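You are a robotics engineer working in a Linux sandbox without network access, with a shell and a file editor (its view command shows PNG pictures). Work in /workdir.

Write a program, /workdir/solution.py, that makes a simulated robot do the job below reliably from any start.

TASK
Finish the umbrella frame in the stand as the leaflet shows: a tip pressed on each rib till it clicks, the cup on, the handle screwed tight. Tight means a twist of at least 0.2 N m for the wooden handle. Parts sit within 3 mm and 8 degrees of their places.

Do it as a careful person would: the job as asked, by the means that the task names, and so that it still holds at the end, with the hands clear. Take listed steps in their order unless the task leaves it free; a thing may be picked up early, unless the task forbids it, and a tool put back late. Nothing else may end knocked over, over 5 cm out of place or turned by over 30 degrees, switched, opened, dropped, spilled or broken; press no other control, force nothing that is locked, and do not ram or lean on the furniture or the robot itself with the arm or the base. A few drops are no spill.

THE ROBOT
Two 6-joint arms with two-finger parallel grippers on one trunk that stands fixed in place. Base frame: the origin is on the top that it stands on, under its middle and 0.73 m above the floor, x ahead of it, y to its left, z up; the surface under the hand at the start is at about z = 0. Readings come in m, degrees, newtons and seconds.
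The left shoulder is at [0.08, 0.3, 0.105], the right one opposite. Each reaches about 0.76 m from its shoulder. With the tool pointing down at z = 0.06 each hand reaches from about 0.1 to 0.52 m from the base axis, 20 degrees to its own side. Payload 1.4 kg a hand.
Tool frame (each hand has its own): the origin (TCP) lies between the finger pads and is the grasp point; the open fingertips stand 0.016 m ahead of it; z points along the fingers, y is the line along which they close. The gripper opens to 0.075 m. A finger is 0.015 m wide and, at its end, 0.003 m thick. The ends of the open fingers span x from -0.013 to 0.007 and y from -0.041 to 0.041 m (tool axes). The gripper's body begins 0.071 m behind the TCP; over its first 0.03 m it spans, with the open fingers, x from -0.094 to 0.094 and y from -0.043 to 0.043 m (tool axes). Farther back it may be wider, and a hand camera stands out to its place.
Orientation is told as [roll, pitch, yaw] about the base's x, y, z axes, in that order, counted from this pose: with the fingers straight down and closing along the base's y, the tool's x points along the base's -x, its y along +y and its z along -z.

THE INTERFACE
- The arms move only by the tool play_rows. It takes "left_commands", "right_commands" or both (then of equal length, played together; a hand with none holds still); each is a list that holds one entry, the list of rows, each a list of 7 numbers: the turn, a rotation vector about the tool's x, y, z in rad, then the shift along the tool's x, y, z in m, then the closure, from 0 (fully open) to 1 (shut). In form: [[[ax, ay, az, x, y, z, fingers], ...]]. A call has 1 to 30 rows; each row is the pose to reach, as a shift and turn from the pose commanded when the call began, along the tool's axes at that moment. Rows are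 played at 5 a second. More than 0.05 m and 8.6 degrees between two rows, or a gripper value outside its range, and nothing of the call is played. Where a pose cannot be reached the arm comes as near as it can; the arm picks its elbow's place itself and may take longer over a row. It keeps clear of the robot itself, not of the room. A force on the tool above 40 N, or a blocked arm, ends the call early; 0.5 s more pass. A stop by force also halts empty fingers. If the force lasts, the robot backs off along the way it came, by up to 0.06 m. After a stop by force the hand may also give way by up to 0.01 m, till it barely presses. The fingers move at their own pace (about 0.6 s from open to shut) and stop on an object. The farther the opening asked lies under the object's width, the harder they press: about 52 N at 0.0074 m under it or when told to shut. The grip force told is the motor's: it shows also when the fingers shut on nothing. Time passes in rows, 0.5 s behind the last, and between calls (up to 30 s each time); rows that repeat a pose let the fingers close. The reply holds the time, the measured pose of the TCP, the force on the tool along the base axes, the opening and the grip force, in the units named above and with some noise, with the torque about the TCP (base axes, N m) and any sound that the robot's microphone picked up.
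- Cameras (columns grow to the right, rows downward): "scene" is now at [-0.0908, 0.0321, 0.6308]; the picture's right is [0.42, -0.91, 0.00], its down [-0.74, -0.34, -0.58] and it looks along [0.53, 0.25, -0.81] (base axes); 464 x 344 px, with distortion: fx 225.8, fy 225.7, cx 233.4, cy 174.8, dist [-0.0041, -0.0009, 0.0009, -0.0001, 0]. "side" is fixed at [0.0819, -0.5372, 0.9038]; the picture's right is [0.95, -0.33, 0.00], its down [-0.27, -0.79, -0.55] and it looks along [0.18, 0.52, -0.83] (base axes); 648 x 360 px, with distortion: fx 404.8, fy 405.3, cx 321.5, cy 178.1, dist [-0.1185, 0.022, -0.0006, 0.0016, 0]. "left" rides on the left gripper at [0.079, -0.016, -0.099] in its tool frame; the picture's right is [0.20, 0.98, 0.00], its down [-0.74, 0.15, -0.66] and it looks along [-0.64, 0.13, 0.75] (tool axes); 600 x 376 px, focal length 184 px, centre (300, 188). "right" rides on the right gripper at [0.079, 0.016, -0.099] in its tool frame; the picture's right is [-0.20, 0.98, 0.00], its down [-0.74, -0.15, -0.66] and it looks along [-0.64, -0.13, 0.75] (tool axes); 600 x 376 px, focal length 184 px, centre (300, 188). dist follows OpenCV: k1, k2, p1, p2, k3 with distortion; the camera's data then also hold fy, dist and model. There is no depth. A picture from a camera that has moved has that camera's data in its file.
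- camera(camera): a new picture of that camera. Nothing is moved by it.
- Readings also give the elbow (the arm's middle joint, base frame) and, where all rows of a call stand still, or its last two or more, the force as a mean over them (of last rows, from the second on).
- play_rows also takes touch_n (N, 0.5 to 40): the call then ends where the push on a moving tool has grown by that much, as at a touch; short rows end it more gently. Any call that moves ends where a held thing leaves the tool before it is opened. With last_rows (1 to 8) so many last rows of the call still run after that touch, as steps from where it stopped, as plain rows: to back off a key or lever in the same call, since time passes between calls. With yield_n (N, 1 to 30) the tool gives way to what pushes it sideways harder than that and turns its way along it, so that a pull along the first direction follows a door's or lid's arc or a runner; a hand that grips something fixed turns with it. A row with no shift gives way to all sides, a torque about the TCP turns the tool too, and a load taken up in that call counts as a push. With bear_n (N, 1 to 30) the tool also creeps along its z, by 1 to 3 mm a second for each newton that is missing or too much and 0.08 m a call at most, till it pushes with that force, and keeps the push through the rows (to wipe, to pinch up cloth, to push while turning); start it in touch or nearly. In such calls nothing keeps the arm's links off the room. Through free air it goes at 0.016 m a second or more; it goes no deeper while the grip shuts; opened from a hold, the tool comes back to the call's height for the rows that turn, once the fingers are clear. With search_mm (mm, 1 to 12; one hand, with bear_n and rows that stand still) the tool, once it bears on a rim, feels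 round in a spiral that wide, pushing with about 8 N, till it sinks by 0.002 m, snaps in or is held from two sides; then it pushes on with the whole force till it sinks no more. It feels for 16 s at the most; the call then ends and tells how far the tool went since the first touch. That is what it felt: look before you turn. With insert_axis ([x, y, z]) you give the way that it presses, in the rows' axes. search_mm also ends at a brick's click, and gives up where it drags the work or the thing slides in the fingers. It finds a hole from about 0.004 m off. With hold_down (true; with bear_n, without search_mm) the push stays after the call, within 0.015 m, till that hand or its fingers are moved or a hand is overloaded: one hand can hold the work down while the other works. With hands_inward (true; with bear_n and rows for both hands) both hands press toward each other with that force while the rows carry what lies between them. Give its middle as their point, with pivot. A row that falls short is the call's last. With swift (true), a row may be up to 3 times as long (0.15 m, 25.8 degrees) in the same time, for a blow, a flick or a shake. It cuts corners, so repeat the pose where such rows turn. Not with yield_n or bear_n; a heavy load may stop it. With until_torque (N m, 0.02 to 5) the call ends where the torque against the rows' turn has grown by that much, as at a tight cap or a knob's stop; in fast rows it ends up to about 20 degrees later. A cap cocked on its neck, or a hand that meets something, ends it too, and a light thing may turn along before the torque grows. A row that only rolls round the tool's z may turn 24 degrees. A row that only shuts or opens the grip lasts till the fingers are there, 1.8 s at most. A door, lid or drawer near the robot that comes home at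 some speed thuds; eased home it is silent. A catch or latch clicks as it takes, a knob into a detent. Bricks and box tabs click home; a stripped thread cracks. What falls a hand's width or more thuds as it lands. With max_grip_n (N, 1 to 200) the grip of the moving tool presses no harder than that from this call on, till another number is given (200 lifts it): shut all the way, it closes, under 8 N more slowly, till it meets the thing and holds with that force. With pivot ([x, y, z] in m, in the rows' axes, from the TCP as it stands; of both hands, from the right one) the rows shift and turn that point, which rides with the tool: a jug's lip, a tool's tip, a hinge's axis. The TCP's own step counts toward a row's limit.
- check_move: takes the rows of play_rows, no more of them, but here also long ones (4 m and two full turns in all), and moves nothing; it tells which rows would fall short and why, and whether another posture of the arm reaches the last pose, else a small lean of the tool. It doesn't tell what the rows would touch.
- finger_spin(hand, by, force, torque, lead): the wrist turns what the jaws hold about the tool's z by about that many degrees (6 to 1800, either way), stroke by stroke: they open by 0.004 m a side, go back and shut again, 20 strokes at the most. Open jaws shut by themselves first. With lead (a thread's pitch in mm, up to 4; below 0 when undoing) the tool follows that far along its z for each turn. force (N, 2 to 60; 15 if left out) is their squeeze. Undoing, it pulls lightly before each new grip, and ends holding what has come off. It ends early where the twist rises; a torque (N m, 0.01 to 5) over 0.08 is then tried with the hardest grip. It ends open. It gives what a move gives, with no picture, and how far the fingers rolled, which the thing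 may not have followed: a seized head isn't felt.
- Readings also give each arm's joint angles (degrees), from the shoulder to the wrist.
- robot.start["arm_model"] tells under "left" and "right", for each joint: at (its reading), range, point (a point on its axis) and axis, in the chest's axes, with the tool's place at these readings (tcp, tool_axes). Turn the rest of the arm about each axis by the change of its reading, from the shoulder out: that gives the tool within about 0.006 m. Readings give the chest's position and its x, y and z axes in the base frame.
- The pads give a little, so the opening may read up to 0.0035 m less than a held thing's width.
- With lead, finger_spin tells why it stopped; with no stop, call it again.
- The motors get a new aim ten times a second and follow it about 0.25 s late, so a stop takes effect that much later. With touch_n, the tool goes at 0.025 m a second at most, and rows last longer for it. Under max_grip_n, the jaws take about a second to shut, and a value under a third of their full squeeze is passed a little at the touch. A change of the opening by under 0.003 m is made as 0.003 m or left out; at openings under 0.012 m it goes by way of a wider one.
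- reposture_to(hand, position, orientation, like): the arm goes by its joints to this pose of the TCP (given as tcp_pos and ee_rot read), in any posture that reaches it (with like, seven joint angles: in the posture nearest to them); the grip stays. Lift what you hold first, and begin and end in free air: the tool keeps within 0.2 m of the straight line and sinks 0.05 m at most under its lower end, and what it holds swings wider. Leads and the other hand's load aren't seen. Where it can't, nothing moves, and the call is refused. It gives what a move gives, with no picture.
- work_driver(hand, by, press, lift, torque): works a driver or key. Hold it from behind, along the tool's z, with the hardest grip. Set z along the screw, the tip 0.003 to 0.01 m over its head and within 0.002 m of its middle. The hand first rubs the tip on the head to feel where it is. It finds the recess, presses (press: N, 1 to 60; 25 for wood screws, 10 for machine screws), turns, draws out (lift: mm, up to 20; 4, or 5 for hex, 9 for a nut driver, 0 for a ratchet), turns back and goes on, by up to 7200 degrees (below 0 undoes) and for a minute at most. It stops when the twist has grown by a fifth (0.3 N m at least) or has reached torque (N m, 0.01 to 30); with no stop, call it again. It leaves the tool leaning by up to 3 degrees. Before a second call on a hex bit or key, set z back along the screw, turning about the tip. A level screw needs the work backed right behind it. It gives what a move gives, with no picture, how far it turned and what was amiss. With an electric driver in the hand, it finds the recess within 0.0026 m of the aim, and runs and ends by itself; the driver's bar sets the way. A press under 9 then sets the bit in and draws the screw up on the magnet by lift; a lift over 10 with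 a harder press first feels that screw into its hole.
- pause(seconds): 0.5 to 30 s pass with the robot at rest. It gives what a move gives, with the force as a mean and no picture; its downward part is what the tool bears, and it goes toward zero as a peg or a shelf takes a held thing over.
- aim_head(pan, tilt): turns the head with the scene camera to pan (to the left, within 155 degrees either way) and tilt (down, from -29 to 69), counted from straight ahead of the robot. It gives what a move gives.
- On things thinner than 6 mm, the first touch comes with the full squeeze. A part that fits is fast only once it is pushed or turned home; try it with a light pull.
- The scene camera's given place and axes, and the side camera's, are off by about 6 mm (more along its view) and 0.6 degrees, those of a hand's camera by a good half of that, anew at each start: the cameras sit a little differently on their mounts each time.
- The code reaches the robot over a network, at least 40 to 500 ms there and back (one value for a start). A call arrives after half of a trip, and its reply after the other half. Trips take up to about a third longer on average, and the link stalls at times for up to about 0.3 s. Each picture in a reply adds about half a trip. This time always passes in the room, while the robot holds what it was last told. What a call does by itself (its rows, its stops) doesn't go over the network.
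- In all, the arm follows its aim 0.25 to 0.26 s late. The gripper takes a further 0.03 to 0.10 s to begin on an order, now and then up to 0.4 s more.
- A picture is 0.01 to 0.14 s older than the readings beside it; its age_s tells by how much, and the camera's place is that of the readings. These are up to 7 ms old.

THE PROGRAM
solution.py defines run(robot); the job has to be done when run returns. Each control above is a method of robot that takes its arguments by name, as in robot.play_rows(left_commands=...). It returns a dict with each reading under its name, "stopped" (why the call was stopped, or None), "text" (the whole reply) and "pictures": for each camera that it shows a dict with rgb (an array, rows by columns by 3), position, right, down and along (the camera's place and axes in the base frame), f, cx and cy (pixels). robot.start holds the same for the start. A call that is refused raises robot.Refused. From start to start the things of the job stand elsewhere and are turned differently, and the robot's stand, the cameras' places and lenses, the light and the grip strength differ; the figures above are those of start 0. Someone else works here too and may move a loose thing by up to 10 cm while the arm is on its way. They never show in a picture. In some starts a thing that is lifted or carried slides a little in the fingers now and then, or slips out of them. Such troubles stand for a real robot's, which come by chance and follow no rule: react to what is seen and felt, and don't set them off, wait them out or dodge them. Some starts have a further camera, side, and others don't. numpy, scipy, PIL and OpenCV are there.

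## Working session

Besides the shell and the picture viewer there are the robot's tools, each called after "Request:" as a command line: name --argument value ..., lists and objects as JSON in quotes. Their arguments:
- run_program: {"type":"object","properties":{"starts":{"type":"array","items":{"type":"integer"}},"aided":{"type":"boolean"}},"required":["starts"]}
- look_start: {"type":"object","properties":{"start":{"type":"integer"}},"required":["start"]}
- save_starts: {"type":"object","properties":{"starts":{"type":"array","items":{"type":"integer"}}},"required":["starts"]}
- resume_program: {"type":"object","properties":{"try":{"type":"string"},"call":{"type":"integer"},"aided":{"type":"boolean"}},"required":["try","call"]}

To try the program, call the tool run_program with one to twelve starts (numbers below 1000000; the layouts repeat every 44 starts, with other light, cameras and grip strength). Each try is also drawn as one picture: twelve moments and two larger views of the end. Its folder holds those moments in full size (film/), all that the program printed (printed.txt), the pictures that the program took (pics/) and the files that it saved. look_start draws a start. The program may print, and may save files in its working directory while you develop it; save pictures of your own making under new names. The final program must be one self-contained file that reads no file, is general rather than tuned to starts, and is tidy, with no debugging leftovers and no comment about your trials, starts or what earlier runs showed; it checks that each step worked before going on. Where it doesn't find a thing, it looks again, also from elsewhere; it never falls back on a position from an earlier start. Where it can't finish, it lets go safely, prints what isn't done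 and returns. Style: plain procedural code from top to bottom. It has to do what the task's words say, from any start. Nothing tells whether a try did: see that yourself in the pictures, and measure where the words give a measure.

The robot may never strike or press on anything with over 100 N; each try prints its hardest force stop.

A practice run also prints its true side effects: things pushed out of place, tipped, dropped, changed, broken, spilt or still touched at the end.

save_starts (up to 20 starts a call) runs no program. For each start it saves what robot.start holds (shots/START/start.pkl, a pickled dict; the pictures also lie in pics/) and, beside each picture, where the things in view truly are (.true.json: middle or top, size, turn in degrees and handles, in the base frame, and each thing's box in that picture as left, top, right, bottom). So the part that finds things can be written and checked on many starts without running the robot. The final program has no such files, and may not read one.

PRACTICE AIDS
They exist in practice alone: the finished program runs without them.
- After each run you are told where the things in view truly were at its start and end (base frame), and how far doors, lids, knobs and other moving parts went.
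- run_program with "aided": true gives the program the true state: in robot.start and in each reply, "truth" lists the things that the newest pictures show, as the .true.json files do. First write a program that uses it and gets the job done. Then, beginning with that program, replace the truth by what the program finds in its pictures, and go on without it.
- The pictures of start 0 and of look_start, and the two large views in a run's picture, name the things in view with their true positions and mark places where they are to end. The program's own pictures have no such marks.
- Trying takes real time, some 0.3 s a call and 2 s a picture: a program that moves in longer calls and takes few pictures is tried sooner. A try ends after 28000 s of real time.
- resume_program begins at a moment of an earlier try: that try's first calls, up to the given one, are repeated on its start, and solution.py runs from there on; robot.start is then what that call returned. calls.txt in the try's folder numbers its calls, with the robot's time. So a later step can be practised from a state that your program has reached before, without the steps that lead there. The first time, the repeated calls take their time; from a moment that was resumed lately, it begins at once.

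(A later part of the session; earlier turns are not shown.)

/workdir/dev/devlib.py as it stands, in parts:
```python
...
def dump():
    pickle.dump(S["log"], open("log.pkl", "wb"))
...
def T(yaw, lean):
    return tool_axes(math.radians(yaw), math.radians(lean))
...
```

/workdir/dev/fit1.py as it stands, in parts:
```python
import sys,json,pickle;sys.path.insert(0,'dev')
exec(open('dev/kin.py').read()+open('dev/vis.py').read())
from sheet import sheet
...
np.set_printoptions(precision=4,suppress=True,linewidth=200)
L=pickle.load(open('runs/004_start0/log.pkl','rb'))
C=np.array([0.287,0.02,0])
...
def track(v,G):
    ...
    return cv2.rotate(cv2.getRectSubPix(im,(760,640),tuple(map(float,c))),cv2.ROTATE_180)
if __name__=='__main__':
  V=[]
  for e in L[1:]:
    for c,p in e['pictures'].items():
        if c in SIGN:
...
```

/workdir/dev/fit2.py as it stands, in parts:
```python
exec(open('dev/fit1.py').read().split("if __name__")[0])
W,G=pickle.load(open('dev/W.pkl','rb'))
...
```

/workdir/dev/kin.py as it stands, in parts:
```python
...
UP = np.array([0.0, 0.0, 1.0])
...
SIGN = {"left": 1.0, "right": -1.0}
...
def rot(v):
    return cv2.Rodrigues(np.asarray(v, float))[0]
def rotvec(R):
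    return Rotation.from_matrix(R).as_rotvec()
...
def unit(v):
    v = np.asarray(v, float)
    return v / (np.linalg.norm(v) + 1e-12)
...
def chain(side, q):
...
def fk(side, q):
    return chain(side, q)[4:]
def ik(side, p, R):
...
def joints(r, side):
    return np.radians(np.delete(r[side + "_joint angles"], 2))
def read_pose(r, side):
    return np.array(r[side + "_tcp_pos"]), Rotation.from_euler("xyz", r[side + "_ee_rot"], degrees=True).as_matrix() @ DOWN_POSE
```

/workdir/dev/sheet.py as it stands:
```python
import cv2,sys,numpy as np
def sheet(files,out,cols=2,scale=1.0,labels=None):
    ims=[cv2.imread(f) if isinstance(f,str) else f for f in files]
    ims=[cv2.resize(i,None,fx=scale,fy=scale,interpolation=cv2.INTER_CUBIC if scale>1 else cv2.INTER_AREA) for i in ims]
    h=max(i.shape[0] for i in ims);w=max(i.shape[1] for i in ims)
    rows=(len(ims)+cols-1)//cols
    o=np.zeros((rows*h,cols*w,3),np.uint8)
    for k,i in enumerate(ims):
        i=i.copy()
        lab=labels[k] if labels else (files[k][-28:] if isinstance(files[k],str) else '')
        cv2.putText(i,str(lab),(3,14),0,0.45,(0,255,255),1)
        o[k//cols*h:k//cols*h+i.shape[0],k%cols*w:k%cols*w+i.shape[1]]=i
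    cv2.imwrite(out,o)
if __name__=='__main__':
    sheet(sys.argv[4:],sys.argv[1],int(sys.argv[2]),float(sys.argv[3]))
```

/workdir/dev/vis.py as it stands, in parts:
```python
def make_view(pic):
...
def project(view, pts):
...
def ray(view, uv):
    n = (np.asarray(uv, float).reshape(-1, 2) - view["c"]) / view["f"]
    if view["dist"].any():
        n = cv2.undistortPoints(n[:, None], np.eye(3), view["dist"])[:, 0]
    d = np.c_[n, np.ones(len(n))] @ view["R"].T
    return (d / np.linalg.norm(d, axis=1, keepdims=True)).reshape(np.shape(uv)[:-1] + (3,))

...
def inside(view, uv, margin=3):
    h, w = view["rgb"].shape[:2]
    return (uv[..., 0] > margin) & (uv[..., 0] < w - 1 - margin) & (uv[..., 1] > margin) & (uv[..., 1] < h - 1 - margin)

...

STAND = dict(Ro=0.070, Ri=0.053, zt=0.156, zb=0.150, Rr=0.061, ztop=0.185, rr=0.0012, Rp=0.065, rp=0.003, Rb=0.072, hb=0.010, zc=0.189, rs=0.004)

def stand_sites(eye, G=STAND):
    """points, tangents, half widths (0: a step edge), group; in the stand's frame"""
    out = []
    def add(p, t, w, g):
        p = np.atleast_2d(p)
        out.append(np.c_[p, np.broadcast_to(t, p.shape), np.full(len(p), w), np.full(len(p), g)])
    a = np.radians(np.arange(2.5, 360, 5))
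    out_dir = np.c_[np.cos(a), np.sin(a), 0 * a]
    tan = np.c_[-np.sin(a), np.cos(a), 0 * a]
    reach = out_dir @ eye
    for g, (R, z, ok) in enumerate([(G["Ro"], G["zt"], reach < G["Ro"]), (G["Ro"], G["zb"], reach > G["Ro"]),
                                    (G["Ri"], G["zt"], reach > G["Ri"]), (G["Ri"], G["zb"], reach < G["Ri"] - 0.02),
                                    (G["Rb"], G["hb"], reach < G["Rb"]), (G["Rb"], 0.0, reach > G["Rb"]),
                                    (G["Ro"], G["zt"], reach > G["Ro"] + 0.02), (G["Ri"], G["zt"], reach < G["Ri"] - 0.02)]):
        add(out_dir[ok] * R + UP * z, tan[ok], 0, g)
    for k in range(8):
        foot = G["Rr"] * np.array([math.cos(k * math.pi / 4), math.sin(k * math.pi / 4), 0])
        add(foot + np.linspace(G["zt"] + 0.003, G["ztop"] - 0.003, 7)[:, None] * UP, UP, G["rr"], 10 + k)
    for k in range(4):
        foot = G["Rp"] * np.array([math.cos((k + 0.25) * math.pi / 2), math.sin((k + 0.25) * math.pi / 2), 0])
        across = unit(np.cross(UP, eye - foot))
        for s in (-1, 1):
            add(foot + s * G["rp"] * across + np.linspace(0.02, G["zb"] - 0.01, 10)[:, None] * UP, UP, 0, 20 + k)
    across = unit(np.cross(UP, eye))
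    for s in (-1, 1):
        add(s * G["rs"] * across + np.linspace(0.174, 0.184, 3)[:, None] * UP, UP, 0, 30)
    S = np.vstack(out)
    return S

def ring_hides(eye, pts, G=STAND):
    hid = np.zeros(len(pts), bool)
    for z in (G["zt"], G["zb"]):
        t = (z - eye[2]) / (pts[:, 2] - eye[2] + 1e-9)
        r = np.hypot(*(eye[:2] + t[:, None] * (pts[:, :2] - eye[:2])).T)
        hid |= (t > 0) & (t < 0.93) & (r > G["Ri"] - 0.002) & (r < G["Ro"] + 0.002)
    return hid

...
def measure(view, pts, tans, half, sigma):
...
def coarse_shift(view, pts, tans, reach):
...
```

Request:
run_program --starts '[0,4,7]' --aided true

```text
start 0: the program ran to its end; ended at 154 s after 110 calls; force stops 0; side effects: none; picture: runs/005_start0/film.png
truly, at the start (base frame, m): silver tip cup middle [0.191, -0.096, 0.008], turned 77.0 degrees; red rib tip middle [0.421, 0.145, 0.005], turned -114.0 degrees; red rib tip middle [0.174, 0.17, 0.005], turned -145.0 degrees; red rib tip middle [0.262, 0.25, 0.026], turned -90.0 degrees; red rib tip middle [0.312, 0.25, 0.026], turned -90.0 degrees; red rib tip middle [0.312, 0.19, 0.026], turned -90.0 degrees; red rib tip middle [0.538, 0.03, 0.005], turned -8.0 degrees; red rib tip middle [0.443, 0.071, 0.005], turned -36.0 degrees; wooden handle middle [0.405, 0.025, 0.015], turned 144.0 degrees; tipping leaflet middle [0.517, -0.251, 0.133], turned -85.0 degrees; tip board middle [0.287, 0.22, 0.01], turned -90.0 degrees; handle board middle [0.279, -0.149, 0.012], turned -94.0 degrees; frame stand middle [0.287, 0.02, 0.105], turned -90.0 degrees
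truly, at the end (base frame, m): silver tip cup middle [0.191, -0.096, 0.008], turned 77.0 degrees; red rib tip middle [0.421, 0.145, 0.005], turned -114.0 degrees; red rib tip middle [0.174, 0.17, 0.005], turned -145.0 degrees; red rib tip middle [0.262, 0.25, 0.026], turned -90.0 degrees; red rib tip middle [0.312, 0.25, 0.026], turned -90.0 degrees; red rib tip middle [0.538, 0.03, 0.005], turned -8.0 degrees; red rib tip middle [0.443, 0.071, 0.005], turned -36.0 degrees; wooden handle middle [0.405, 0.025, 0.015], turned 144.0 degrees; tip board middle [0.287, 0.22, 0.01], turned -90.0 degrees; handle board middle [0.279, -0.149, 0.012], turned -94.0 degrees
 0.01, 0.07] pics []
right go [ 0.1974 -0.0487  0.2601] err mm [ 0.8317 -0.632  -2.5602] deg [-0.3746 -1.0328  0.8704] F [-0.7, -1.6, -3.8] [-0.03, -0.05, 0.02] pics []
right go [ 0.2709 -0.0553  0.269 ] err mm [-0.1587 -0.3296 -1.9491] deg [-0.0267 -0.305  -0.8762] F [-2.1, -0.2, -3.6] [0.03, -0.03, -0.03] pics []
   settle 0 mm [-0.2 -0.3 -1.9] e [-0.29  0.69 -1.26  1.08 -0.81 -0.93] lead [-0.29  0.69 -1.26  1.08 -0.81 -0.93]
   settle 1 mm [-0.1  0.3  1. ] e [-0.14  0.13  0.03  0.13 -0.2  -0.02] lead [-0.44  0.82 -1.23  1.21 -1.01 -0.94]
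   settle 2 mm [ 0.2 -0.2  1.4] e [-0.02  0.1   0.17 -0.02 -0.14  0.09] lead [-0.46  0.91 -1.09  1.19 -1.15 -0.83]
   settle 3 mm [ 0.3  0.1 -2.3] e [ 0.06 -0.47  0.12 -0.37  0.12  0.36] lead [-0.38  0.44  1.    0.84 -1.03 -0.57]
   settle 4 mm [-0.7  0.6 -2.1] e [-0.1  -0.35  0.01 -0.27  0.13  0.11] lead [ 0.18 -0.79  1.01 -1.07  0.77  0.75]
   settle 5 mm [ 0.6 -0.8 -2.1] e [ 0.11 -0.   -0.41  0.13 -0.14  0.01] lead [-0.17 -0.8   0.58 -0.94  0.63  0.65]
right go [ 0.2813 -0.0045  0.2953] err mm [-6.1458 -6.2311 -5.0501] deg [-0.7021  2.2533 -0.4025] F [-2.3, -1.9, -3.1] [0.0, 0.07, -0.01] pics []
right go [0.2619 0.0011 0.2925] err mm [ 0.3348  0.6163 -1.3522] deg [-1.4901  0.0509  0.8686] F [0.9, 1.9, 2.4] [-0.12, 0.04, 0.04] pics []
right go [ 0.2811 -0.0231  0.288 ] err mm [ 0.3126 -0.7799 -3.0394] deg [-0.107  -0.1308 -0.9427] F [-2.0, -0.4, -2.8] [0.0, 0.01, -0.03] pics []
right go [ 0.2501 -0.0238  0.2564] err mm [-0.1958 -0.1334 -1.981 ] deg [ 0.2987 -0.1971  1.05  ] F [-0.4, -2.1, -3.5] [0.05, -0.03, 0.06] pics []
   settle 0 mm [-0.2 -0.1 -2. ] e [ 0.22  0.68 -1.29  1.06  0.76  1.03] lead [ 0.22  0.68 -1.29  1.06  0.76  1.03]
   settle 1 mm [ 0.3 -0.4 -0.1] e [ 0.08  0.18 -0.25  0.21 -0.04 -0.11] lead [ 0.3   0.86 -1.54  1.27  0.72  0.92]
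   settle 2 mm [ 0.2 -0.4  0. ] e [ 0.04  0.17 -0.21  0.17 -0.12 -0.23] lead [ 0.34  1.03 -1.75  1.43  0.64  0.8 ]
right go [ 0.2398 -0.0625  0.2803] err mm [ 2.8634  1.9644 -3.7568] deg [-0.8437 -0.9565  0.5741] F [-0.5, -0.4, -1.7] [-0.01, -0.06, 0.03] pics []
right go [ 0.2784 -0.0134  0.2891] err mm [-3.4943 -3.7762  4.362 ] deg [-0.2334  0.0988 -1.0387] F [-0.2, 0.1, 1.2] [-0.11, 0.04, -0.11] pics []
right go [0.2248 0.0017 0.2887] err mm [ 0.1591  1.6157 -3.4947] deg [-1.8907  0.6531  1.0443] F [0.3, 1.8, 2.3] [-0.09, 0.04, 0.07] pics []
right go [ 0.15 -0.45  0.28] err mm [ 0.2 -4.4 -5.1] deg [ 0.3298  0.7696 -0.8703] F [2.0, -0.2, -1.8] [-0.02, -0.03, -0.05] pics []

start 4: the program ran to its end; ended at 155 s after 117 calls; force stops 0; side effects: none; picture: runs/005_start4/film.png
truly, at the start (base frame, m): silver tip cup middle [0.248, -0.193, 0.008], turned -122.0 degrees; red rib tip middle [0.471, 0.076, 0.005], turned 14.0 degrees; red rib tip middle [0.342, 0.255, 0.005], turned -138.0 degrees; red rib tip middle [0.312, 0.2, 0.026], turned -90.0 degrees; red rib tip middle [0.312, 0.14, 0.026], turned -90.0 degrees; red rib tip middle [0.362, 0.2, 0.026], turned -90.0 degrees; red rib tip middle [0.362, 0.14, 0.026], turned -90.0 degrees; red rib tip middle [0.305, 0.172, 0.017], turned 33.0 degrees; red rib tip middle [0.136, 0.139, 0.005], turned 175.0 degrees; wooden handle middle [0.361, -0.188, 0.027], turned 164.0 degrees; handle board middle [0.339, -0.22, 0.012], turned -105.0 degrees; tipping leaflet middle [0.561, -0.31, 0.133], turned -84.0 degrees; tip board middle [0.337, 0.17, 0.01], turned -90.0 degrees; frame stand middle [0.337, -0.03, 0.105], turned -90.0 degrees
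truly, at the end (base frame, m): silver tip cup middle [0.248, -0.193, 0.008], turned -122.0 degrees; red rib tip middle [0.471, 0.076, 0.005], turned 14.0 degrees; red rib tip middle [0.342, 0.255, 0.005], turned -138.0 degrees; red rib tip middle [0.312, 0.2, 0.026], turned -90.0 degrees; red rib tip middle [0.312, 0.14, 0.026], turned -90.0 degrees; red rib tip middle [0.362, 0.2, 0.026], turned -90.0 degrees; red rib tip middle [0.362, 0.14, 0.026], turned -90.0 degrees; red rib tip middle [0.305, 0.172, 0.017], turned 33.0 degrees; red rib tip middle [0.136, 0.139, 0.005], turned 175.0 degrees; wooden handle middle [0.361, -0.188, 0.027], turned 164.0 degrees; handle board middle [0.339, -0.22, 0.012], turned -105.0 degrees; tip board middle [0.337, 0.17, 0.01], turned -90.0 degrees
1.9] e [-0.26  1.16 -1.75  1.39 -1.2  -0.85] lead [-0.26  1.16 -1.75  1.39 -1.2  -0.85]
   settle 1 mm [-1.3  0.7 -1. ] e [-0.02  0.09 -0.34  0.05  0.49  0.32] lead [-0.28  1.25 -2.08  1.44 -0.71 -0.54]
   settle 2 mm [0.9 0.9 1. ] e [ 0.13 -0.35  0.52 -0.18  0.4   0.28] lead [-0.13  0.9  -1.56  1.22  1.04  0.92]
   settle 3 mm [-0.4  0.2 -6.4] e [-0.21 -0.39 -0.81  0.11 -0.35 -0.44] lead [ 0.07 -0.83  0.07 -0.69  0.69  0.48]
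   settle 4 mm [ 1.4 -0.8 -2.3] e [ 0.2  -0.32 -0.12 -0.03 -0.08  0.13] lead [-0.08 -1.14 -1.    0.77 -0.72 -0.51]
   settle 5 mm [-1.9 -0.6  2.1] e [-0.11  0.57 -0.16  0.02 -0.03  0.01] lead [ 0.17 -0.58 -1.16  0.82 -0.67 -0.63]
right go [ 0.327  -0.053   0.2953] err mm [-5.6287 -4.9506 -3.4501] deg [ 0.0566  1.7307 -0.7069] F [-1.5, -1.9, -2.7] [0.01, 0.11, -0.01] pics []
right go [ 0.3089 -0.0441  0.2925] err mm [ 1.0322  0.8769 -2.4522] deg [-1.4468  0.5304  0.5453] F [2.0, 1.2, 2.8] [-0.04, 0.05, 0.02] pics []
right go [ 0.3234 -0.0713  0.288 ] err mm [-1.8133 -0.1514 -0.9394] deg [ 0.091  -0.5386 -0.7785] F [-3.3, -0.9, -2.8] [0.02, -0.02, -0.04] pics []
right go [ 0.2928 -0.0664  0.2564] err mm [-0.0126 -0.5007 -0.581 ] deg [ 0.6331 -0.4078  0.6916] F [-0.6, -2.8, -3.2] [0.0, 0.01, 0.03] pics []
   settle 0 mm [-0.  -0.5 -0.6] e [ 0.31  0.92 -1.3   1.2   0.7   0.73] lead [ 0.31  0.92 -1.3   1.2   0.7   0.73]
   settle 1 mm [0.1 0.4 0.7] e [ 0.07 -0.12  0.29 -0.14  0.2  -0.05] lead [ 0.38  0.8  -1.02  1.05  0.9   0.68]
   settle 2 mm [-0.2 -0.1  0.6] e [ 0.   -0.09  0.27 -0.26 -0.01 -0.18] lead [ 0.38 -0.53  1.15 -1.06  0.88  0.55]
   settle 3 mm [-0.2 -0.1  0.6] e [ 0.   -0.09  0.27 -0.26 -0.01 -0.18] lead [ 0.38 -0.62  1.43 -1.32  0.88  0.55]
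   settle 4 mm [-0.2  0.1 -1.8] e [ 0.03  0.01 -0.35  0.17  0.09 -0.15] lead [ 0.41 -0.62  1.07 -1.15  0.99  0.58]
   settle 5 mm [-0.  -0.  -1.5] e [ 0.02  0.07 -0.39  0.25 -0.   -0.16] lead [ 0.4  -0.55 -1.27  1.05  0.89  0.57]
right go [ 0.2757 -0.1026  0.2803] err mm [ 5.1525  2.3147 -8.1568] deg [-1.2961  0.1999  0.3438] F [-0.3, 1.4, -1.5] [0.02, -0.08, 0.03] pics []
right go [ 0.3225 -0.0613  0.2891] err mm [-6.0118 -3.1743  5.162 ] deg [-0.0223  0.0484 -0.6326] F [-0.9, -0.3, 1.6] [-0.07, 0.05, -0.1] pics []
right go [ 0.2726 -0.0368  0.2887] err mm [-0.0579  1.6139 -3.5947] deg [-1.5588  0.8097  0.6001] F [0.1, 2.2, 1.8] [-0.07, 0.03, 0.06] pics []
right go [ 0.15 -0.45  0.28] err mm [-1.  -4.  -5.5] deg [ 0.7096  0.7094 -0.5433] F [1.5, -0.1, -1.5] [-0.08, -0.01, -0.04] pics []

start 7: the program ran to its end; ended at 158 s after 119 calls; force stops 0; side effects: none; picture: runs/005_start7/film.png
truly, at the start (base frame, m): silver tip cup middle [0.279, -0.084, 0.008], turned 161.0 degrees; red rib tip middle [0.272, 0.169, 0.005], turned -19.0 degrees; red rib tip middle [0.539, 0.111, 0.005], turned -11.0 degrees; red rib tip middle [0.362, 0.35, 0.026], turned -90.0 degrees; red rib tip middle [0.362, 0.29, 0.026], turned -90.0 degrees; red rib tip middle [0.412, 0.35, 0.026], turned -90.0 degrees; red rib tip middle [0.412, 0.29, 0.026], turned -90.0 degrees; red rib tip middle [0.427, 0.22, 0.005], turned -165.0 degrees; red rib tip middle [0.219, 0.112, 0.005], turned 155.0 degrees; wooden handle middle [0.245, 0.203, 0.015], turned 98.0 degrees; tip board middle [0.387, 0.32, 0.01], turned -90.0 degrees; frame stand middle [0.387, 0.12, 0.105], turned -90.0 degrees; tipping leaflet middle [0.602, -0.153, 0.133], turned -91.0 degrees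; handle board middle [0.388, -0.061, 0.012], turned -90.0 degrees
truly, at the end (base frame, m): silver tip cup middle [0.279, -0.084, 0.008], turned 161.0 degrees; red rib tip middle [0.272, 0.169, 0.005], turned -19.0 degrees; red rib tip middle [0.539, 0.111, 0.005], turned -11.0 degrees; red rib tip middle [0.362, 0.35, 0.026], turned -90.0 degrees; red rib tip middle [0.362, 0.29, 0.026], turned -90.0 degrees; red rib tip middle [0.412, 0.35, 0.026], turned -90.0 degrees; red rib tip middle [0.412, 0.29, 0.026], turned -90.0 degrees; red rib tip middle [0.427, 0.22, 0.005], turned -165.0 degrees; red rib tip middle [0.219, 0.112, 0.005], turned 155.0 degrees; wooden handle middle [0.245, 0.203, 0.015], turned 98.0 degrees; tip board middle [0.387, 0.32, 0.01], turned -90.0 degrees
 0 mm [ 3.3  2.1 -5.5] e [-0.28 -1.48  1.25 -0.61 -0.86  0.91] lead [-0.28 -1.48  1.25 -0.61 -0.86  0.91]
   settle 1 mm [-2.2 -0.8 -4.3] e [-0.14  0.11 -0.85 -0.17 -0.02 -0.09] lead [-0.42 -1.37  0.39 -0.78 -0.88  0.83]
   settle 2 mm [0.4 1.2 4.6] e [-0.    0.14  0.55  0.25  0.14 -0.09] lead [-0.42  0.58 -0.33 -0.53 -0.72  0.82]
   settle 3 mm [-0.8 -2.  -8.8] e [ 0.06 -0.03 -1.51 -0.07 -0.17 -0.24] lead [-0.36  0.54 -0.63  0.73  0.47  0.67]
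   settle 4 mm [-2.9 -0.6 -7.5] e [-0.2   0.13 -1.52 -0.    0.02 -0.19] lead [ 0.08 -0.31 -2.15  0.8  -0.62 -0.83]
   settle 5 mm [0.7 0.1 7.4] e [ 0.06  0.15  1.18 -0.11 -0.02 -0.09] lead [-0.22  0.59 -0.96  0.69 -0.66 -0.73]
right go [0.3769 0.087  0.2891] err mm [-7.2144 -4.2926  9.262 ] deg [ 0.173  -0.147  -0.7916] F [-2.4, 0.1, 0.1] [-0.07, 0.05, -0.07] pics []
right go [0.3241 0.1045 0.2887] err mm [  1.013    4.5294 -10.5947] deg [-2.4314  0.8861  1.0785] F [1.5, 4.3, 2.2] [-0.11, 0.03, 0.02] pics []
right go [0.3698 0.1133 0.2755] err mm [-3.4506 -3.2516  6.2848] deg [ 0.5672  0.1999 -0.5403] F [-1.3, -0.7, 0.6] [-0.05, -0.01, -0.06] pics []
right go [0.3377 0.0977 0.2979] err mm [-2.2934 -1.3765  7.8353] deg [ 0.3142 -1.3148  0.2912] F [-2.5, -3.4, -3.9] [0.0, -0.06, -0.05] pics []
   settle 0 mm [-2.3 -1.4  7.8] e [-0.48  1.01 -0.33  0.49 -0.86  0.57] lead [-0.48  1.01 -0.33  0.49 -0.86  0.57]
   settle 1 mm [1.5 2.3 2.2] e [ 0.07 -2.02  4.07 -1.7   0.18  0.15] lead [-0.41 -1.    3.19 -1.21 -0.68  0.72]
   settle 2 mm [ -1.6   2.5 -18.9] e [-0.23 -0.03 -3.69  1.04  0.28  0.19] lead [ 0.05 -1.04 -0.5  -0.17  0.92  0.76]
   settle 3 mm [-0.5 -1.5  2.5] e [-0.03  0.33 -0.01 -0.07 -0.16  0.18] lead [-0.31 -0.7  -0.5   0.73  0.75  0.75]
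   settle 4 mm [-0.7 -1.7 -0.2] e [ 0.03  0.3  -0.39 -0.17  0.01 -0.01] lead [-0.25  0.74 -0.88  0.63 -0.63  0.57]
   settle 5 mm [-1.7  1.4  4.9] e [-0.21  0.2   0.53  0.17  0.14 -0.  ] lead [ 0.07  0.94 -0.36 -0.63 -0.5   0.57]
right go [0.3673 0.0205 0.2969] err mm [ 0.1205  1.5667 -7.1376] deg [-1.1725  1.4742 -0.7677] F [2.1, 3.1, 2.3] [-0.06, 0.05, -0.04] pics []
right go [0.3675 0.0119 0.2835] err mm [ 2.417   1.7891 -8.0153] deg [-1.566   0.1321 -0.1079] F [3.6, 1.7, 2.7] [-0.09, -0.04, -0.01] pics []
right go [0.3303 0.0845 0.2749] err mm [-2.4988 -0.6159  3.4507] deg [ 0.5279 -0.0941  1.2945] F [-0.8, -4.5, -4.4] [0.06, 0.01, 0.05] pics []
right go [ 0.15 -0.45  0.28] err mm [ 2.1 -5.7  5.6] deg [-1.2664 -0.2427 -0.5807] F [1.2, -0.4, 2.0] [-0.07, 0.01, -0.06] pics []
```

```bash
cd /workdir; grep -h settle runs/005_start7/printed.txt | head -24; grep -h settle runs/005_start4/printed.txt | head -18; cat > dev/fit3.py <<'E'
exec(open('dev/fit1.py').read().split("if __name__")[0].replace("L=pickle.load(open('runs/004_start0/log.pkl','rb'))",""))
G=dict(Ro=0.0667, Ri=0.0528, zt=0.1567, zb=0.1512, Rr=0.060, ztop=0.185, rr=0.0013, Rp=0.063, rp=0.0028, Rb=0.072, hb=0.014, zc=0.19, rs=0.0037)
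out={}
for run in sys.argv[1:]:
    L=pickle.load(open(f'runs/{run}/log.pkl','rb'))
    C=np.array([t["centre"] for t in L[0]["truth"] if t["name"] == "frame stand"][0]) * [1, 1, 0]
    D=[];last=None
    for e in L:
        if 'left_tcp_pos' in e: last=e
        for c,p in e['pictures'].items():
            if c in SIGN and e is not L[0]:
                v=make_view(p);v['p']=v['p']-C
                w,s=track(v,G)
                D.append(dict(side=c,read=read_pose(last,c),cmd=last['cmd'][c],q=joints(last,c),cam=(v['p']+C,v['R']),true=(w['p']+C,w['R']),s=s))
    out[run]=D
pickle.dump(out,open('dev/cal.pkl','wb'))
E
time python3 dev/fit3.py 005_start0 005_start4 005_start7
```

```text
   settle 0 mm [ 0.6 -1.1  0.6] e [-0.06 -0.93  1.49 -1.54  0.29  0.75] lead [-0.06 -0.93  1.49 -1.54  0.29  0.75]
   settle 1 mm [-0.6  0.2  1. ] e [ 0.06  0.14  0.06 -0.09  0.16 -0.01] lead [-0.22 -0.79  1.55 -1.63  0.8   0.74]
   settle 2 mm [-0.1  0.  -1.9] e [-0.14  0.13 -0.5   0.34 -0.32 -0.11] lead [ 0.14  0.57  1.05 -1.29  0.48  0.64]
   settle 3 mm [ 0.   0.2 -2.4] e [ 0.26 -0.03 -0.3   0.02  0.42 -0.22] lead [-0.02  0.54 -1.18  0.82 -0.22  0.53]
   settle 4 mm [-0.1 -0.4  0.3] e [-0.07 -0.11  0.22 -0.23 -0.05 -0.07] lead [ 0.21  0.46 -0.96  0.57  0.59 -0.71]
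   settle 0 mm [ 1.3 -0.3 -2.1] e [ 0.6  -1.    1.05 -1.06  0.96 -0.48] lead [ 0.6  -1.    1.05 -1.06  0.96 -0.48]
   settle 1 mm [1.5 1.  0.7] e [ 0.39 -0.04  0.13  0.1   0.25  0.17] lead [ 0.99 -1.03  1.18 -0.96  1.22 -0.31]
   settle 2 mm [-0.   0.2 -0.9] e [-0.01  0.   -0.18  0.06 -0.04  0.16] lead [ 0.98 -1.03  0.99  0.86  1.18 -0.32]
   settle 3 mm [ 0.1  0.  -0.4] e [-0.07 -0.01 -0.1   0.07 -0.07  0.35] lead [ 0.93 -1.04 -0.98  0.87  1.14 -0.13]
   settle 0 mm [ 1.1  2.4 -4.5] e [-0.02  0.32 -0.86  0.94 -1.28 -0.77] lead [-0.02  0.32 -0.86  0.94 -1.28 -0.77]
   settle 1 mm [-1.4 -0.9  0.2] e [-0.04 -0.02  0.06 -0.52  0.29  0.43] lead [-0.04  0.29 -0.8   0.42 -0.99 -0.34]
   settle 2 mm [-1.3 -0.5 -0.9] e [ 0.04 -0.14 -0.02 -0.64  0.28  0.5 ] lead [-0.24  0.17  0.86 -1.44  0.92  1.14]
   settle 3 mm [ 0.4 -0.7 -0.6] e [-0.03 -0.11 -0.2   0.23  0.3  -0.13] lead [ 0.25 -0.55  0.68 -1.21  1.22  1.01]
   settle 4 mm [ 0.3  0.4 -1.3] e [ 0.   -0.07 -0.14  0.21 -0.27 -0.82] lead [-0.28 -0.62 -1.02  1.01  0.95  0.32]
   settle 5 mm [ 0.3  0.5 -1.1] e [ 0.   -0.1  -0.04  0.05 -0.27 -0.41] lead [-0.28 -0.72 -1.07  1.06 -0.91 -1.05]
   settle 0 mm [-1.6  1.1 -1.3] e [ 0.38  1.44 -2.11  1.53  0.86  0.72] lead [ 0.38  1.44 -2.11  1.53  0.86  0.72]
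   settle 1 mm [ 0.1  0.6 -0.5] e [ 0.06 -0.09  0.02 -0.12 -0.07  0.05] lead [ 0.44  1.35 -2.09  1.41  0.79  0.76]
   settle 2 mm [ 2.8 -0.7  3.6] e [ 0.02 -0.1   0.77  0.22 -0.27  0.  ] lead [ 0.46 -0.54 -1.34 -0.58  0.6   0.72]
   settle 3 mm [-0.1  0.1 -4.1] e [ 0.08 -0.05 -0.84  0.35  0.13 -0.02] lead [ 0.51 -0.59  0.04  1.15 -0.51  0.69]
   settle 4 mm [-2.1  1.  -4.2] e [ 0.02 -0.06 -0.73 -0.23  0.12  0.  ] lead [ 0.53 -0.65 -1.61  0.92  0.76  0.72]
   settle 5 mm [1.  0.2 2.3] e [ 0.05 -0.04  0.53 -0.12 -0.14 -0.01] lead [ 0.56 -0.69 -1.07 -0.92  0.62  0.71]
   settle 0 mm [ 0.9  1.9 -5.9] e [-0.31 -1.28  1.13 -1.45 -0.84 -0.8 ] lead [-0.31 -1.28  1.13 -1.45 -0.84 -0.8 ]
   settle 1 mm [-0.3  1.4 -0.5] e [-0.15 -0.23  0.16 -0.    0.02  0.11] lead [-0.46 -1.5   1.29 -1.46 -0.82 -0.69]
   settle 2 mm [-0.5  0.7  0.6] e [-0.11  0.08 -0.11  0.28  0.    0.03] lead [-0.57 -1.43  1.18 -1.18 -0.84 -0.77]
   settle 0 mm [-1.7 -1.8 -5.8] e [-0.17 -0.79  0.62 -1.43  0.66  0.8 ] lead [-0.17 -0.79  0.62 -1.43  0.66  0.8 ]
   settle 1 mm [-0.1 -1.   2.1] e [ 0.02 -0.05  0.23  0.16  0.32  0.05] lead [-0.15 -0.84  0.85 -1.27  0.98  0.85]
   settle 2 mm [ 0.1 -0.1 -0. ] e [-0.02  0.05 -0.15  0.23 -0.08 -0.11] lead [-0.19 -0.8   0.69  1.03  0.91  0.69]
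   settle 0 mm [-0.8 -1.8 -2.5] e [ 0.19 -0.59  0.56 -0.84  0.77 -0.9 ] lead [ 0.19 -0.59  0.56 -0.84  0.77 -0.9 ]
   settle 1 mm [ 0.8 -0.4 -1.1] e [ 0.14 -0.28  0.11 -0.08  0.14  0.07] lead [ 0.33 -0.87  0.67 -0.92  0.91 -0.82]
   settle 2 mm [-0.2 -0.2  0.8] e [-0.07 -0.01  0.13 -0.07  0.    0.25] lead [ 0.27 -0.87  0.8  -0.91  0.92 -0.64]
   settle 3 mm [0.7 0.8 1. ] e [-0.02  0.02  0.1  -0.02 -0.4   0.07] lead [-0.3  -0.85  0.9  -0.87  0.51  0.71]
   settle 4 mm [ 0.5  0.7 -0.5] e [ 0.07  0.03 -0.13  0.05 -0.18 -0.15] lead [-0.21 -0.83  0.78 -0.79 -0.82  0.49]
   settle 5 mm [-1.2 -1.  -0.6] e [-0.27 -0.03 -0.09  0.07 -0.11 -0.17] lead [ 0.01  0.41 -0.97 -0.78 -0.93  0.47]
   settle 0 mm [-2.4  1.3  1.7] e [ 0.55  0.78 -0.76  0.31  1.11 -0.52] lead [ 0.55  0.78 -0.76  0.31  1.11 -0.52]
   settle 1 mm [-1.6  0.9 -1. ] e [-0.02  0.56 -0.83  0.38 -0.11 -0.45] lead [ 0.53  1.34 -1.59  1.18  1.   -0.97]
   settle 2 mm [ 0.7 -0.3 -0.9] e [ 0.   -0.15 -0.04  0.02  0.05  0.51] lead [ 0.55  1.19 -1.63  1.19 -0.59 -0.45]
   settle 3 mm [-0.1 -0.4  1.5] e [-0.11 -0.06  0.4  -0.2  -0.09  0.04] lead [ 0.44 -0.5  -1.19  0.98 -0.73  0.68]
   settle 4 mm [ 0.5  1.9 -3.3] e [ 0.31 -0.1  -0.47 -0.13 -0.    0.17] lead [ 0.03 -0.61  0.41 -0.93 -0.64  0.81]
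   settle 5 mm [-0.1  0.7 -2.6] e [ 0.09 -0.09 -0.37 -0.09  0.02  0.21] lead [ 0.37 -0.7  -1.25 -1.01 -0.62  0.85]
   settle 0 mm [0.8 1.  1.7] e [ 0.57  0.83 -0.93  0.94  1.11  0.91] lead [ 0.57  0.83 -0.93  0.94  1.11  0.91]
   settle 1 mm [-0.1 -0.4  1.4] e [-0.03  0.01  0.29 -0.06  0.03 -0.09] lead [ 0.54  0.84 -0.64  0.88  1.13  0.82]
   settle 2 mm [ 0.9  1.6 -1.5] e [ 0.19  0.04 -0.37 -0.01 -0.2  -0.36] lead [-0.09  0.87  0.51  0.93  0.91  0.54]
real	0m9.116s
user	0m8.986s
sys	0m0.276s
```

```bash
cd /workdir; cat > dev/cal1.py <<'E'
import sys,pickle;sys.path.insert(0,'dev')
from kin import *
from scipy.optimize import least_squares
np.set_printoptions(precision=2,suppress=True,linewidth=200)
D=pickle.load(open('dev/cal.pkl','rb'))
def grav(side,q):
    # rough gravity torques
    def U(q):
        sh,el,wr,w,p,R=chain(side,q)
        return 9.81*(1.24*(sh[2]+el[2])/2+0.85*(el[2]+wr[2])/2+0.46*(wr[2]+w[2])/2+0.35*w[2]+0.7*(w+R@[0.005,0,0.07])[2])
    return np.array([(U(q+d)-U(q-d))/2e-4 for d in np.eye(6)*1e-4])
for run,dd in D.items():
  for side in SIGN:
    E=[e for e in dd if e['side']==side]
    for e in E:
        e['qq']=ik(side,*e['read']);e['g']=grav(side,e['qq']);e['lead']=ik(side,*e['cmd'])-e['qq']
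        p,R=e['read'];e['mount']=(R.T@(e['cam'][0]-p),R.T@e['cam'][1])
    mp=np.mean([e['mount'][0] for e in E],0);mR=Rotation.from_matrix([e['mount'][1] for e in E]).mean().as_matrix()
    print(run,side,'score',min(e['s'] for e in E).round(2),'raw',np.mean([e['true'][0]-e['cam'][0] for e in E],0)*1000,np.degrees(np.mean([rotvec(e['true'][1]@e['cam'][1].T) for e in E],0)))
    def res(x,use,reg=True):
        out=[]
        for e in E:
            q=e['qq']+x[:6]*use[0]-x[6:12]*e['g']*use[1]+x[12:18]*np.tanh(e['lead']/0.004)*use[2]
            p,R=fk(side,q)
            p=p+R@(mp+x[18:21]*use[3])+x[24:27]*use[4];R=R@rot(x[21:24]*use[3])@mR
            out.append(np.r_[(p-e['true'][0])*1000,np.degrees(rotvec(R@e['true'][1].T))*3])
        if not reg: return np.array(out)
        return np.r_[np.ravel(out),x[:6]/0.06,x[6:12]/0.02,x[12:18]/0.02,x[18:21]/0.006,x[21:24]/0.015,x[24:27]/0.003]
    for use in ((1,0,0,1,0),(1,1,0,1,0),(1,0,1,1,0),(1,1,1,1,0),(1,1,1,1,1)):
        x=least_squares(res,np.zeros(27),args=(use,),loss='soft_l1',x_scale=0.01).x
        r=res(x,use,False);print('   ',use,'rms',np.sqrt((r**2).mean(0))/[1,1,1,3,3,3])
    print('    off',np.degrees(x[:6]),'sag',np.degrees(x[6:12]),'lash',np.degrees(x[12:18]),'\n    mount',x[18:21]*1000,np.degrees(x[21:24]),'base',x[24:27]*1000, 'given',mp*1000)
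E
python3 dev/cal1.py
```

```text
005_start0 left score 0.33 raw [ 1.19  8.88 -3.01] [ 1.34  1.15 -1.06]
    (1, 0, 0, 1, 0) rms [1.37 1.11 3.82 0.63 0.85 0.31]
    (1, 1, 0, 1, 0) rms [1.4  1.06 3.95 0.63 0.86 0.31]
    (1, 0, 1, 1, 0) rms [1.24 1.06 3.85 0.64 0.85 0.24]
    (1, 1, 1, 1, 0) rms [1.25 1.05 3.97 0.63 0.85 0.23]
    (1, 1, 1, 1, 1) rms [1.18 0.97 3.65 0.58 0.88 0.19]
    off [ 0.02 -0.24 -0.48  1.38 -1.02 -0.78] sag [-0.    0.04  0.26  0.07  0.3  -0.07] lash [-0.19 -0.02 -0.01  0.06  0.01  0.04] 
    mount [ 2.23  0.02 -2.18] [-0.11 -0.25  0.03] base [ 6.52  2.14 -0.07] given [ 78.73 -16.46 -99.4 ]
005_start0 right score 0.32 raw [-10.13   5.95   2.15] [ 2.49  1.22 -1.63]
    (1, 0, 0, 1, 0) rms [4.4  6.14 2.   0.44 0.54 2.  ]
    (1, 1, 0, 1, 0) rms [4.45 6.11 1.95 0.47 0.5  1.97]
    (1, 0, 1, 1, 0) rms [4.4  6.07 2.01 0.46 0.55 2.01]
    (1, 1, 1, 1, 0) rms [4.43 6.05 1.96 0.49 0.5  1.98]
    (1, 1, 1, 1, 1) rms [4.48 6.05 2.05 0.44 0.42 2.02]
    off [ 0.09 -0.82 -0.38 -1.4  -0.13  3.56] sag [ 0.    0.07  0.21 -0.27  0.59  0.01] lash [-0.1   0.01 -0.08 -0.11 -0.03 -0.03] 
    mount [-1.34 -0.4  -0.27] [0.02 0.07 0.17] base [-7.29  0.97  1.14] given [ 78.6   16.2  -98.45]
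005_start4 left score 0.34 raw [ 7.85 -1.83 -0.74] [ 4.48  0.54 -0.1 ]
    (1, 0, 0, 1, 0) rms [ 3.91  6.8  15.6   1.44  3.78  2.55]
    (1, 1, 0, 1, 0) rms [ 3.91  6.76 15.87  1.42  3.64  2.54]
    (1, 0, 1, 1, 0) rms [ 3.91  6.62 15.59  1.47  3.74  2.56]
    (1, 1, 1, 1, 0) rms [ 3.91  6.57 15.65  1.46  3.62  2.55]
    (1, 1, 1, 1, 1) rms [ 3.98  6.55 15.61  1.46  3.57  2.58]
    off [ 0.82  1.16 -0.58  1.97  1.94 -2.31] sag [-0.   -0.09 -0.07  0.84  0.01  0.08] lash [-0.15 -0.06 -0.11  0.04 -0.03  0.14] 
    mount [-2.36 -1.91  7.62] [-0.53  0.61  0.22] base [ 5.82  0.72 -1.28] given [ 78.88 -16.39 -99.81]
005_start4 right score 0.27 raw [ 2.31 -0.5   5.22] [-1.34 -2.77  2.67]
    (1, 0, 0, 1, 0) rms [1.93 1.05 4.89 0.6  1.42 0.19]
    (1, 1, 0, 1, 0) rms [1.74 1.13 4.85 0.61 1.42 0.19]
    (1, 0, 1, 1, 0) rms [1.93 0.93 4.88 0.58 1.41 0.17]
    (1, 1, 1, 1, 0) rms [1.78 0.99 4.83 0.6  1.41 0.17]
    (1, 1, 1, 1, 1) rms [1.61 0.79 4.83 0.66 1.41 0.17]
    off [ 0.54 -1.43  0.68 -1.3   0.6  -3.87] sag [0.   0.1  0.13 0.08 0.   0.02] lash [-0.15  0.01 -0.13 -0.1  -0.05 -0.05] 
    mount [-3.22 -0.22 -3.39] [ 0.17 -0.17 -0.17] base [-1.57  4.46  2.59] given [ 80.14  15.91 -99.84]
005_start7 left score 0.37 raw [0.51 2.58 0.83] [-0.48  4.47  0.83]
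    (1, 0, 0, 1, 0) rms [ 4.45  2.15 13.73  0.83  2.79  0.25]
    (1, 1, 0, 1, 0) rms [ 4.45  2.14 13.74  0.83  2.81  0.25]
    (1, 0, 1, 1, 0) rms [ 4.47  2.17 13.74  0.83  2.79  0.22]
    (1, 1, 1, 1, 0) rms [ 4.45  2.15 13.76  0.84  2.81  0.22]
    (1, 1, 1, 1, 1) rms [ 4.59  1.98 13.94  0.89  2.75  0.21]
    off [-0.75 -0.01 -0.09  2.75 -1.98  1.6 ] sag [ 0.    0.06 -0.04  0.14  0.31  0.03] lash [-0.13 -0.07 -0.04 -0.03 -0.   -0.04] 
    mount [ 1.98 -0.04  3.11] [-0.25  0.35 -0.1 ] base [ 7.35  3.06 -0.28] given [ 78.68 -16.09 -99.56]
005_start7 right score 0.17 raw [ 0.1  -7.45  1.15] [-4.95  0.91  0.39]
    (1, 0, 0, 1, 0) rms [ 9.98  4.67 13.36  1.8   2.18  3.81]
    (1, 1, 0, 1, 0) rms [ 9.41  4.27 10.63  1.86  2.    3.5 ]
    (1, 0, 1, 1, 0) rms [10.15  5.08 12.77  1.86  2.29  3.63]
    (1, 1, 1, 1, 0) rms [ 9.53  4.8  10.3   1.92  2.03  3.51]
    (1, 1, 1, 1, 1) rms [ 9.45  4.86 10.3   1.9   2.03  3.51]
    off [ 0.38  7.07 11.14 -7.34 -0.33 -2.93] sag [  0.    -0.36  -2.77   7.32 -14.5   -0.09] lash [-0.85 -0.02 -0.41 -0.88 -0.54  0.24] 
    mount [  7.26  -3.08 -20.43] [2.4  3.9  0.02] base [-2.15 -4.46  5.38] given [ 79.83  17.5  -99.65]
```

```bash
cd /workdir; python3 - <<'E'
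s=open('dev/vis.py').read()
s=s.replace("STAND = dict(Ro=0.070, Ri=0.053, zt=0.156, zb=0.150, Rr=0.061, ztop=0.185, rr=0.0012, Rp=0.065, rp=0.003, Rb=0.072, hb=0.010, zc=0.189, rs=0.004)","STAND = dict(Ro=0.0667, Ri=0.0528, zt=0.1567, zb=0.1512, Rr=0.060, ztop=0.185, rr=0.0013, Rp=0.063, rp=0.0028, Rb=0.072, hb=0.014, zc=0.19, rs=0.0037)")
s=s.replace("np.linspace(0.174, 0.184, 3)","np.linspace(0.170, 0.182, 3)").replace("np.linspace(0.02, G","np.linspace(0.025, G")
s+='''
def gradients(view, pts, n):
    """How many pixels each site moves along its normal for a metre's shift of its point."""
    X = (pts - view["p"]) @ view["R"]
    g = np.c_[n, -(n * X[:, :2]).sum(1) / X[:, 2]] * view["f"][0] / X[:, 2:]
    return g @ view["R"].T

def moved(view, d):
    return dict(view, p=view["p"] + d[:3], R=rot(d[3:]) @ view["R"])

def refine_view(view, prior, sig_p, sig_r, sigmas, G=STAND):
    info = np.diag([sig_p ** -2] * 3 + [sig_r ** -2] * 3)
    for sigma in sigmas:
        S = stand_sites(view["p"], G)
        S = S[~ring_hides(view["p"], S[:, :3], G)]
        q, n, w = measure(view, S[:, :3], S[:, 3:6], S[:, 6], sigma)
        for _ in range(4):
            r = ((q - project(view, S[:, :3])) * n).sum(1)
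            g = gradients(view, S[:, :3], n)
            J = np.c_[-g, np.cross(g, S[:, :3] - view["p"])]
            u = w / (1 + (r / (0.35 * sigma)) ** 2) / 0.6 ** 2
            back = np.r_[prior["p"] - view["p"], rotvec(prior["R"] @ view["R"].T)]
            view = moved(view, np.linalg.solve(J.T * u @ J + info, J.T @ (u * r) + info @ back))
    seen = inside(view, project(view, S[:, :3]))
    return view, float((w * np.exp(-(r / 0.5) ** 2)).sum() / max(seen.sum(), 60))

def locate_view(view, sig_p, sig_r, G=STAND):
    S = stand_sites(view["p"], G)
    S = S[~ring_hides(view["p"], S[:, :3], G)]
    aim = UP * 0.15 - view["p"]
    reach = int(view["f"][0] * 2.2 * math.hypot(sig_r, sig_p / np.linalg.norm(aim))) + 3
    coarse_shift(view, S[:2, :3], S[:2, 3:6], 1)
    starts = []
    for near in (-1.2, 0, 1.2):
        for roll in ((-1.4, 0, 1.4) if sig_r > 0.02 else (0,)):
            v = moved(view, np.r_[unit(aim) * near * sig_p, unit(aim) * roll * sig_r])
            shift, score = coarse_shift(v, S[:, :3], S[:, 3:6], reach)
            u = project(v, UP * 0.15)
            starts.append((score, moved(v, np.r_[0, 0, 0, np.cross(ray(v, u + shift), ray(v, u))])))
    starts.sort(key=lambda s: -s[0])
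    fits = [refine_view(v, view, sig_p, sig_r, (3, 2, 2, 1.5, 1, 1), G) for _, v in starts[:3]]
    return max(fits, key=lambda f: f[1])
'''
open('dev/vis.py','w').write(s)
s=open('dev/fit3.py').read()
s=s.replace("w,s=track(v,G)","w,s=locate_view(v,0.008,0.06)").replace("exec(open('dev/fit1.py').read().split(\"if __name__\")[0].replace(\"L=pickle.load(open('runs/004_start0/log.pkl','rb'))\",\"\"))","import sys,pickle\nexec(open('dev/kin.py').read()+open('dev/vis.py').read())")
open('dev/fit3.py','w').write(s)
E
time python3 dev/fit3.py 005_start0 005_start4 005_start7; python3 dev/cal1.py
```

```text
real	0m12.036s
user	0m11.968s
sys	0m0.244s
Traceback (most recent call last):
  File "/workdir/dev/cal1.py", line 19, in <module>
    print(run,side,'score',min(e['s'] for e in E).round(2),'raw',np.mean([e['true'][0]-e['cam'][0] for e in E],0)*1000,np.degrees(np.mean([rotvec(e['true'][1]@e['cam'][1].T) for e in E],0)))
                           ^^^^^^^^^^^^^^^^^^^^^^^^^^^^
AttributeError: 'float' object has no attribute 'round'
```

```bash
cd /workdir; sed -i "s/min(e\['s'\] for e in E).round(2)/np.sort([e['s'] for e in E])[[0,1,2,10,-1]]/; s/for use in ((1,0,0,1,0),(1,1,0,1,0),(1,0,1,1,0),/for use in ((1,0,0,1,0),(1,0,0,1,1),/" dev/cal1.py; python3 dev/cal1.py
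```

```text
005_start0 left score [0.19 0.31 0.31 0.47 0.54] raw [ 0.79  8.78 -3.2 ] [ 1.42  0.99 -1.02]
    (1, 0, 0, 1, 0) rms [0.86 0.93 1.63 0.63 0.46 0.28]
    (1, 0, 0, 1, 1) rms [0.8  0.88 1.53 0.66 0.49 0.27]
    (1, 1, 1, 1, 0) rms [0.67 0.94 1.52 0.66 0.42 0.21]
    (1, 1, 1, 1, 1) rms [0.68 0.88 1.37 0.69 0.44 0.2 ]
    off [-0.41 -0.19 -0.11  1.54 -0.94 -1.19] sag [-0.    0.09  0.16 -0.21  0.17 -0.04] lash [-0.2  -0.09 -0.22 -0.1   0.   -0.02] 
    mount [ 2.03  1.08 -2.47] [ 0.18 -0.34  0.01] base [2.99 0.82 0.58] given [ 78.73 -16.46 -99.4 ]
005_start0 right score [0.32 0.33 0.33 0.37 0.5 ] raw [-11.65   7.03   2.58] [ 2.49  1.24 -2.23]
    (1, 0, 0, 1, 0) rms [1.05 0.66 1.63 0.19 0.4  0.26]
    (1, 0, 0, 1, 1) rms [0.56 0.53 1.11 0.08 0.26 0.26]
    (1, 1, 1, 1, 0) rms [0.74 0.7  1.21 0.23 0.38 0.24]
    (1, 1, 1, 1, 1) rms [0.45 0.36 0.93 0.09 0.27 0.24]
    off [-0.08 -0.23 -1.05 -1.41 -0.12  3.44] sag [ 0.    0.07  0.23 -0.11  0.96  0.01] lash [-0.16 -0.01 -0.03 -0.06 -0.04 -0.03] 
    mount [-2.05 -0.68 -1.18] [-0.11 -0.07  0.17] base [-9.55 -0.05 -0.17] given [ 78.6   16.2  -98.45]
005_start4 left score [0.18 0.28 0.4  0.48 0.57] raw [ 7.71  0.62 -5.94] [ 4.39 -1.06 -0.9 ]
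    (1, 0, 0, 1, 0) rms [1.09 0.93 1.9  0.32 0.36 0.26]
    (1, 0, 0, 1, 1) rms [0.82 0.65 1.54 0.32 0.35 0.26]
    (1, 1, 1, 1, 0) rms [0.93 0.94 1.52 0.32 0.37 0.18]
    (1, 1, 1, 1, 1) rms [0.58 0.58 1.54 0.31 0.33 0.18]
    off [ 0.2  -0.09 -0.51  2.26  2.03 -3.11] sag [ 0.    0.03  0.15 -0.04  0.28 -0.02] lash [-0.21 -0.02 -0.05 -0.04 -0.11 -0.09] 
    mount [-1.44 -1.08  5.97] [0.01 0.27 0.2 ] base [ 4.48 -5.07 -0.29] given [ 78.88 -16.39 -99.81]
005_start4 right score [0.21 0.43 0.43 0.45 0.61] raw [ 2.01 -0.19  4.37] [-1.65 -3.03  2.68]
    (1, 0, 0, 1, 0) rms [1.39 0.72 1.2  0.33 0.51 0.22]
    (1, 0, 0, 1, 1) rms [1.05 0.55 0.9  0.21 0.52 0.23]
    (1, 1, 1, 1, 0) rms [1.   0.64 1.03 0.25 0.49 0.2 ]
    (1, 1, 1, 1, 1) rms [0.84 0.47 0.77 0.18 0.5  0.2 ]
    off [ 0.16 -0.63 -1.45 -0.41  0.5  -4.23] sag [-0.    0.08  0.34 -0.13  0.53  0.03] lash [-0.17 -0.07 -0.03 -0.05 -0.06 -0.09] 
    mount [-3.    0.01 -3.92] [ 0.07 -0.48 -0.19] base [-3.54  5.56  0.01] given [ 80.14  15.91 -99.84]
005_start7 left score [0.21 0.24 0.25 0.44 0.54] raw [-1.29  3.21 -3.27] [-0.77  3.38  0.78]
    (1, 0, 0, 1, 0) rms [1.75 1.16 2.51 0.47 0.95 0.2 ]
    (1, 0, 0, 1, 1) rms [1.59 0.78 2.35 0.44 1.05 0.18]
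    (1, 1, 1, 1, 0) rms [1.53 1.03 2.58 0.43 0.79 0.17]
    (1, 1, 1, 1, 1) rms [1.29 0.65 2.32 0.42 0.79 0.16]
    off [-0.79 -1.12  3.26  2.1  -1.87  1.47] sag [ 0.    0.16 -0.41 -0.04  0.17 -0.03] lash [-0.24 -0.11 -0.04 -0.05 -0.1  -0.06] 
    mount [ 1.08  0.91 -0.04] [-0.1   0.21 -0.13] base [8.7  0.49 0.35] given [ 78.68 -16.09 -99.56]
005_start7 right score [0.09 0.11 0.12 0.34 0.37] raw [10.86 -6.06 -8.7 ] [-5.95 -1.19  3.  ]
    (1, 0, 0, 1, 0) rms [7.03 8.47 5.13 1.31 0.86 3.33]
    (1, 0, 0, 1, 1) rms [7.15 7.96 5.28 1.21 0.85 3.35]
    (1, 1, 1, 1, 0) rms [6.94 7.71 4.83 0.96 0.96 3.03]
    (1, 1, 1, 1, 1) rms [6.89 7.16 4.8  0.89 0.96 3.03]
    off [ 0.35  3.7   2.82  2.07  0.18 -6.62] sag [ 0.   -0.22 -0.64 -0.92 -4.92  0.11] lash [-0.21 -0.32 -0.5  -0.2  -0.04 -0.39] 
    mount [-3.77  0.2  -5.09] [-0.03  1.05 -0.23] base [ 4.6  -2.29 -4.13] given [ 79.83  17.5  -99.65]
```

```bash
cd /workdir; cat > dev/common.py <<'E'
import sys,pickle,json,glob,os
sys.path.insert(0,'/workdir/dev')
from sheet import sheet
exec(open('/workdir/dev/kin.py').read()+open('/workdir/dev/vis.py').read())
from scipy.optimize import least_squares
np.set_printoptions(precision=3,suppress=True,linewidth=200)
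def tool_view(pic,read):
    v=make_view(pic);p,R=read
    v['p']=R.T@(v['p']-p);v['R']=R.T@v['R'];return v
def zoom(v,k,pts=(),box=None,flip=True,col=(0,255,255)):
    im=cv2.resize(v['rgb'][...,::-1].astype(np.uint8),None,fx=k,fy=k,interpolation=cv2.INTER_CUBIC)
    if len(pts):
        for u in project(v,np.array(pts)): cv2.circle(im,tuple(((u+0.5)*k-0.5).round().astype(int)),1,col,-1)
    if box is not None:
        x0,y0,x1,y1=[int(b*k) for b in box];im=im[max(y0,0):y1,max(x0,0):x1]
    return cv2.rotate(im,cv2.ROTATE_180) if flip else im
def pics(run):
    L=pickle.load(open(f'/workdir/runs/{run}/log.pkl','rb'));last=None;out=[]
    for e in L:
        if 'left_tcp_pos' in e: last=e
        for c,p in e['pictures'].items(): out.append((c,p,last,e))
    return out
E
cat > dev/t3.py <<'E'
exec(open('dev/common.py').read())
P=pics('004_start0')
ims=[]
for i in (7,20,21,4):
    c,p,r,e=P[i];v=tool_view(p,read_pose(r,c));w=r[c+'_grip_width']/2;print(c,w)
    v['rgb']=255*(v['rgb']/255)**0.6
    pts=[[x,s*w,z] for s in (-1,1) for x in np.arange(-0.09,0.021,0.01) for z in np.arange(-0.07,0.02,0.01)]*0+[[x,s*w,0.016] for s in (-1,1) for x in (-0.013,0.007)]+[[0,0,0]]
    ims.append(zoom(v,3,pts,(140,130,480,376),flip=False))
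sheet(ims,'dev/a.png',2,0.95)
E
python3 dev/t3.py
```

```text
left 0.0375
left 0.0375
left 0.0375
right 0.0375
```

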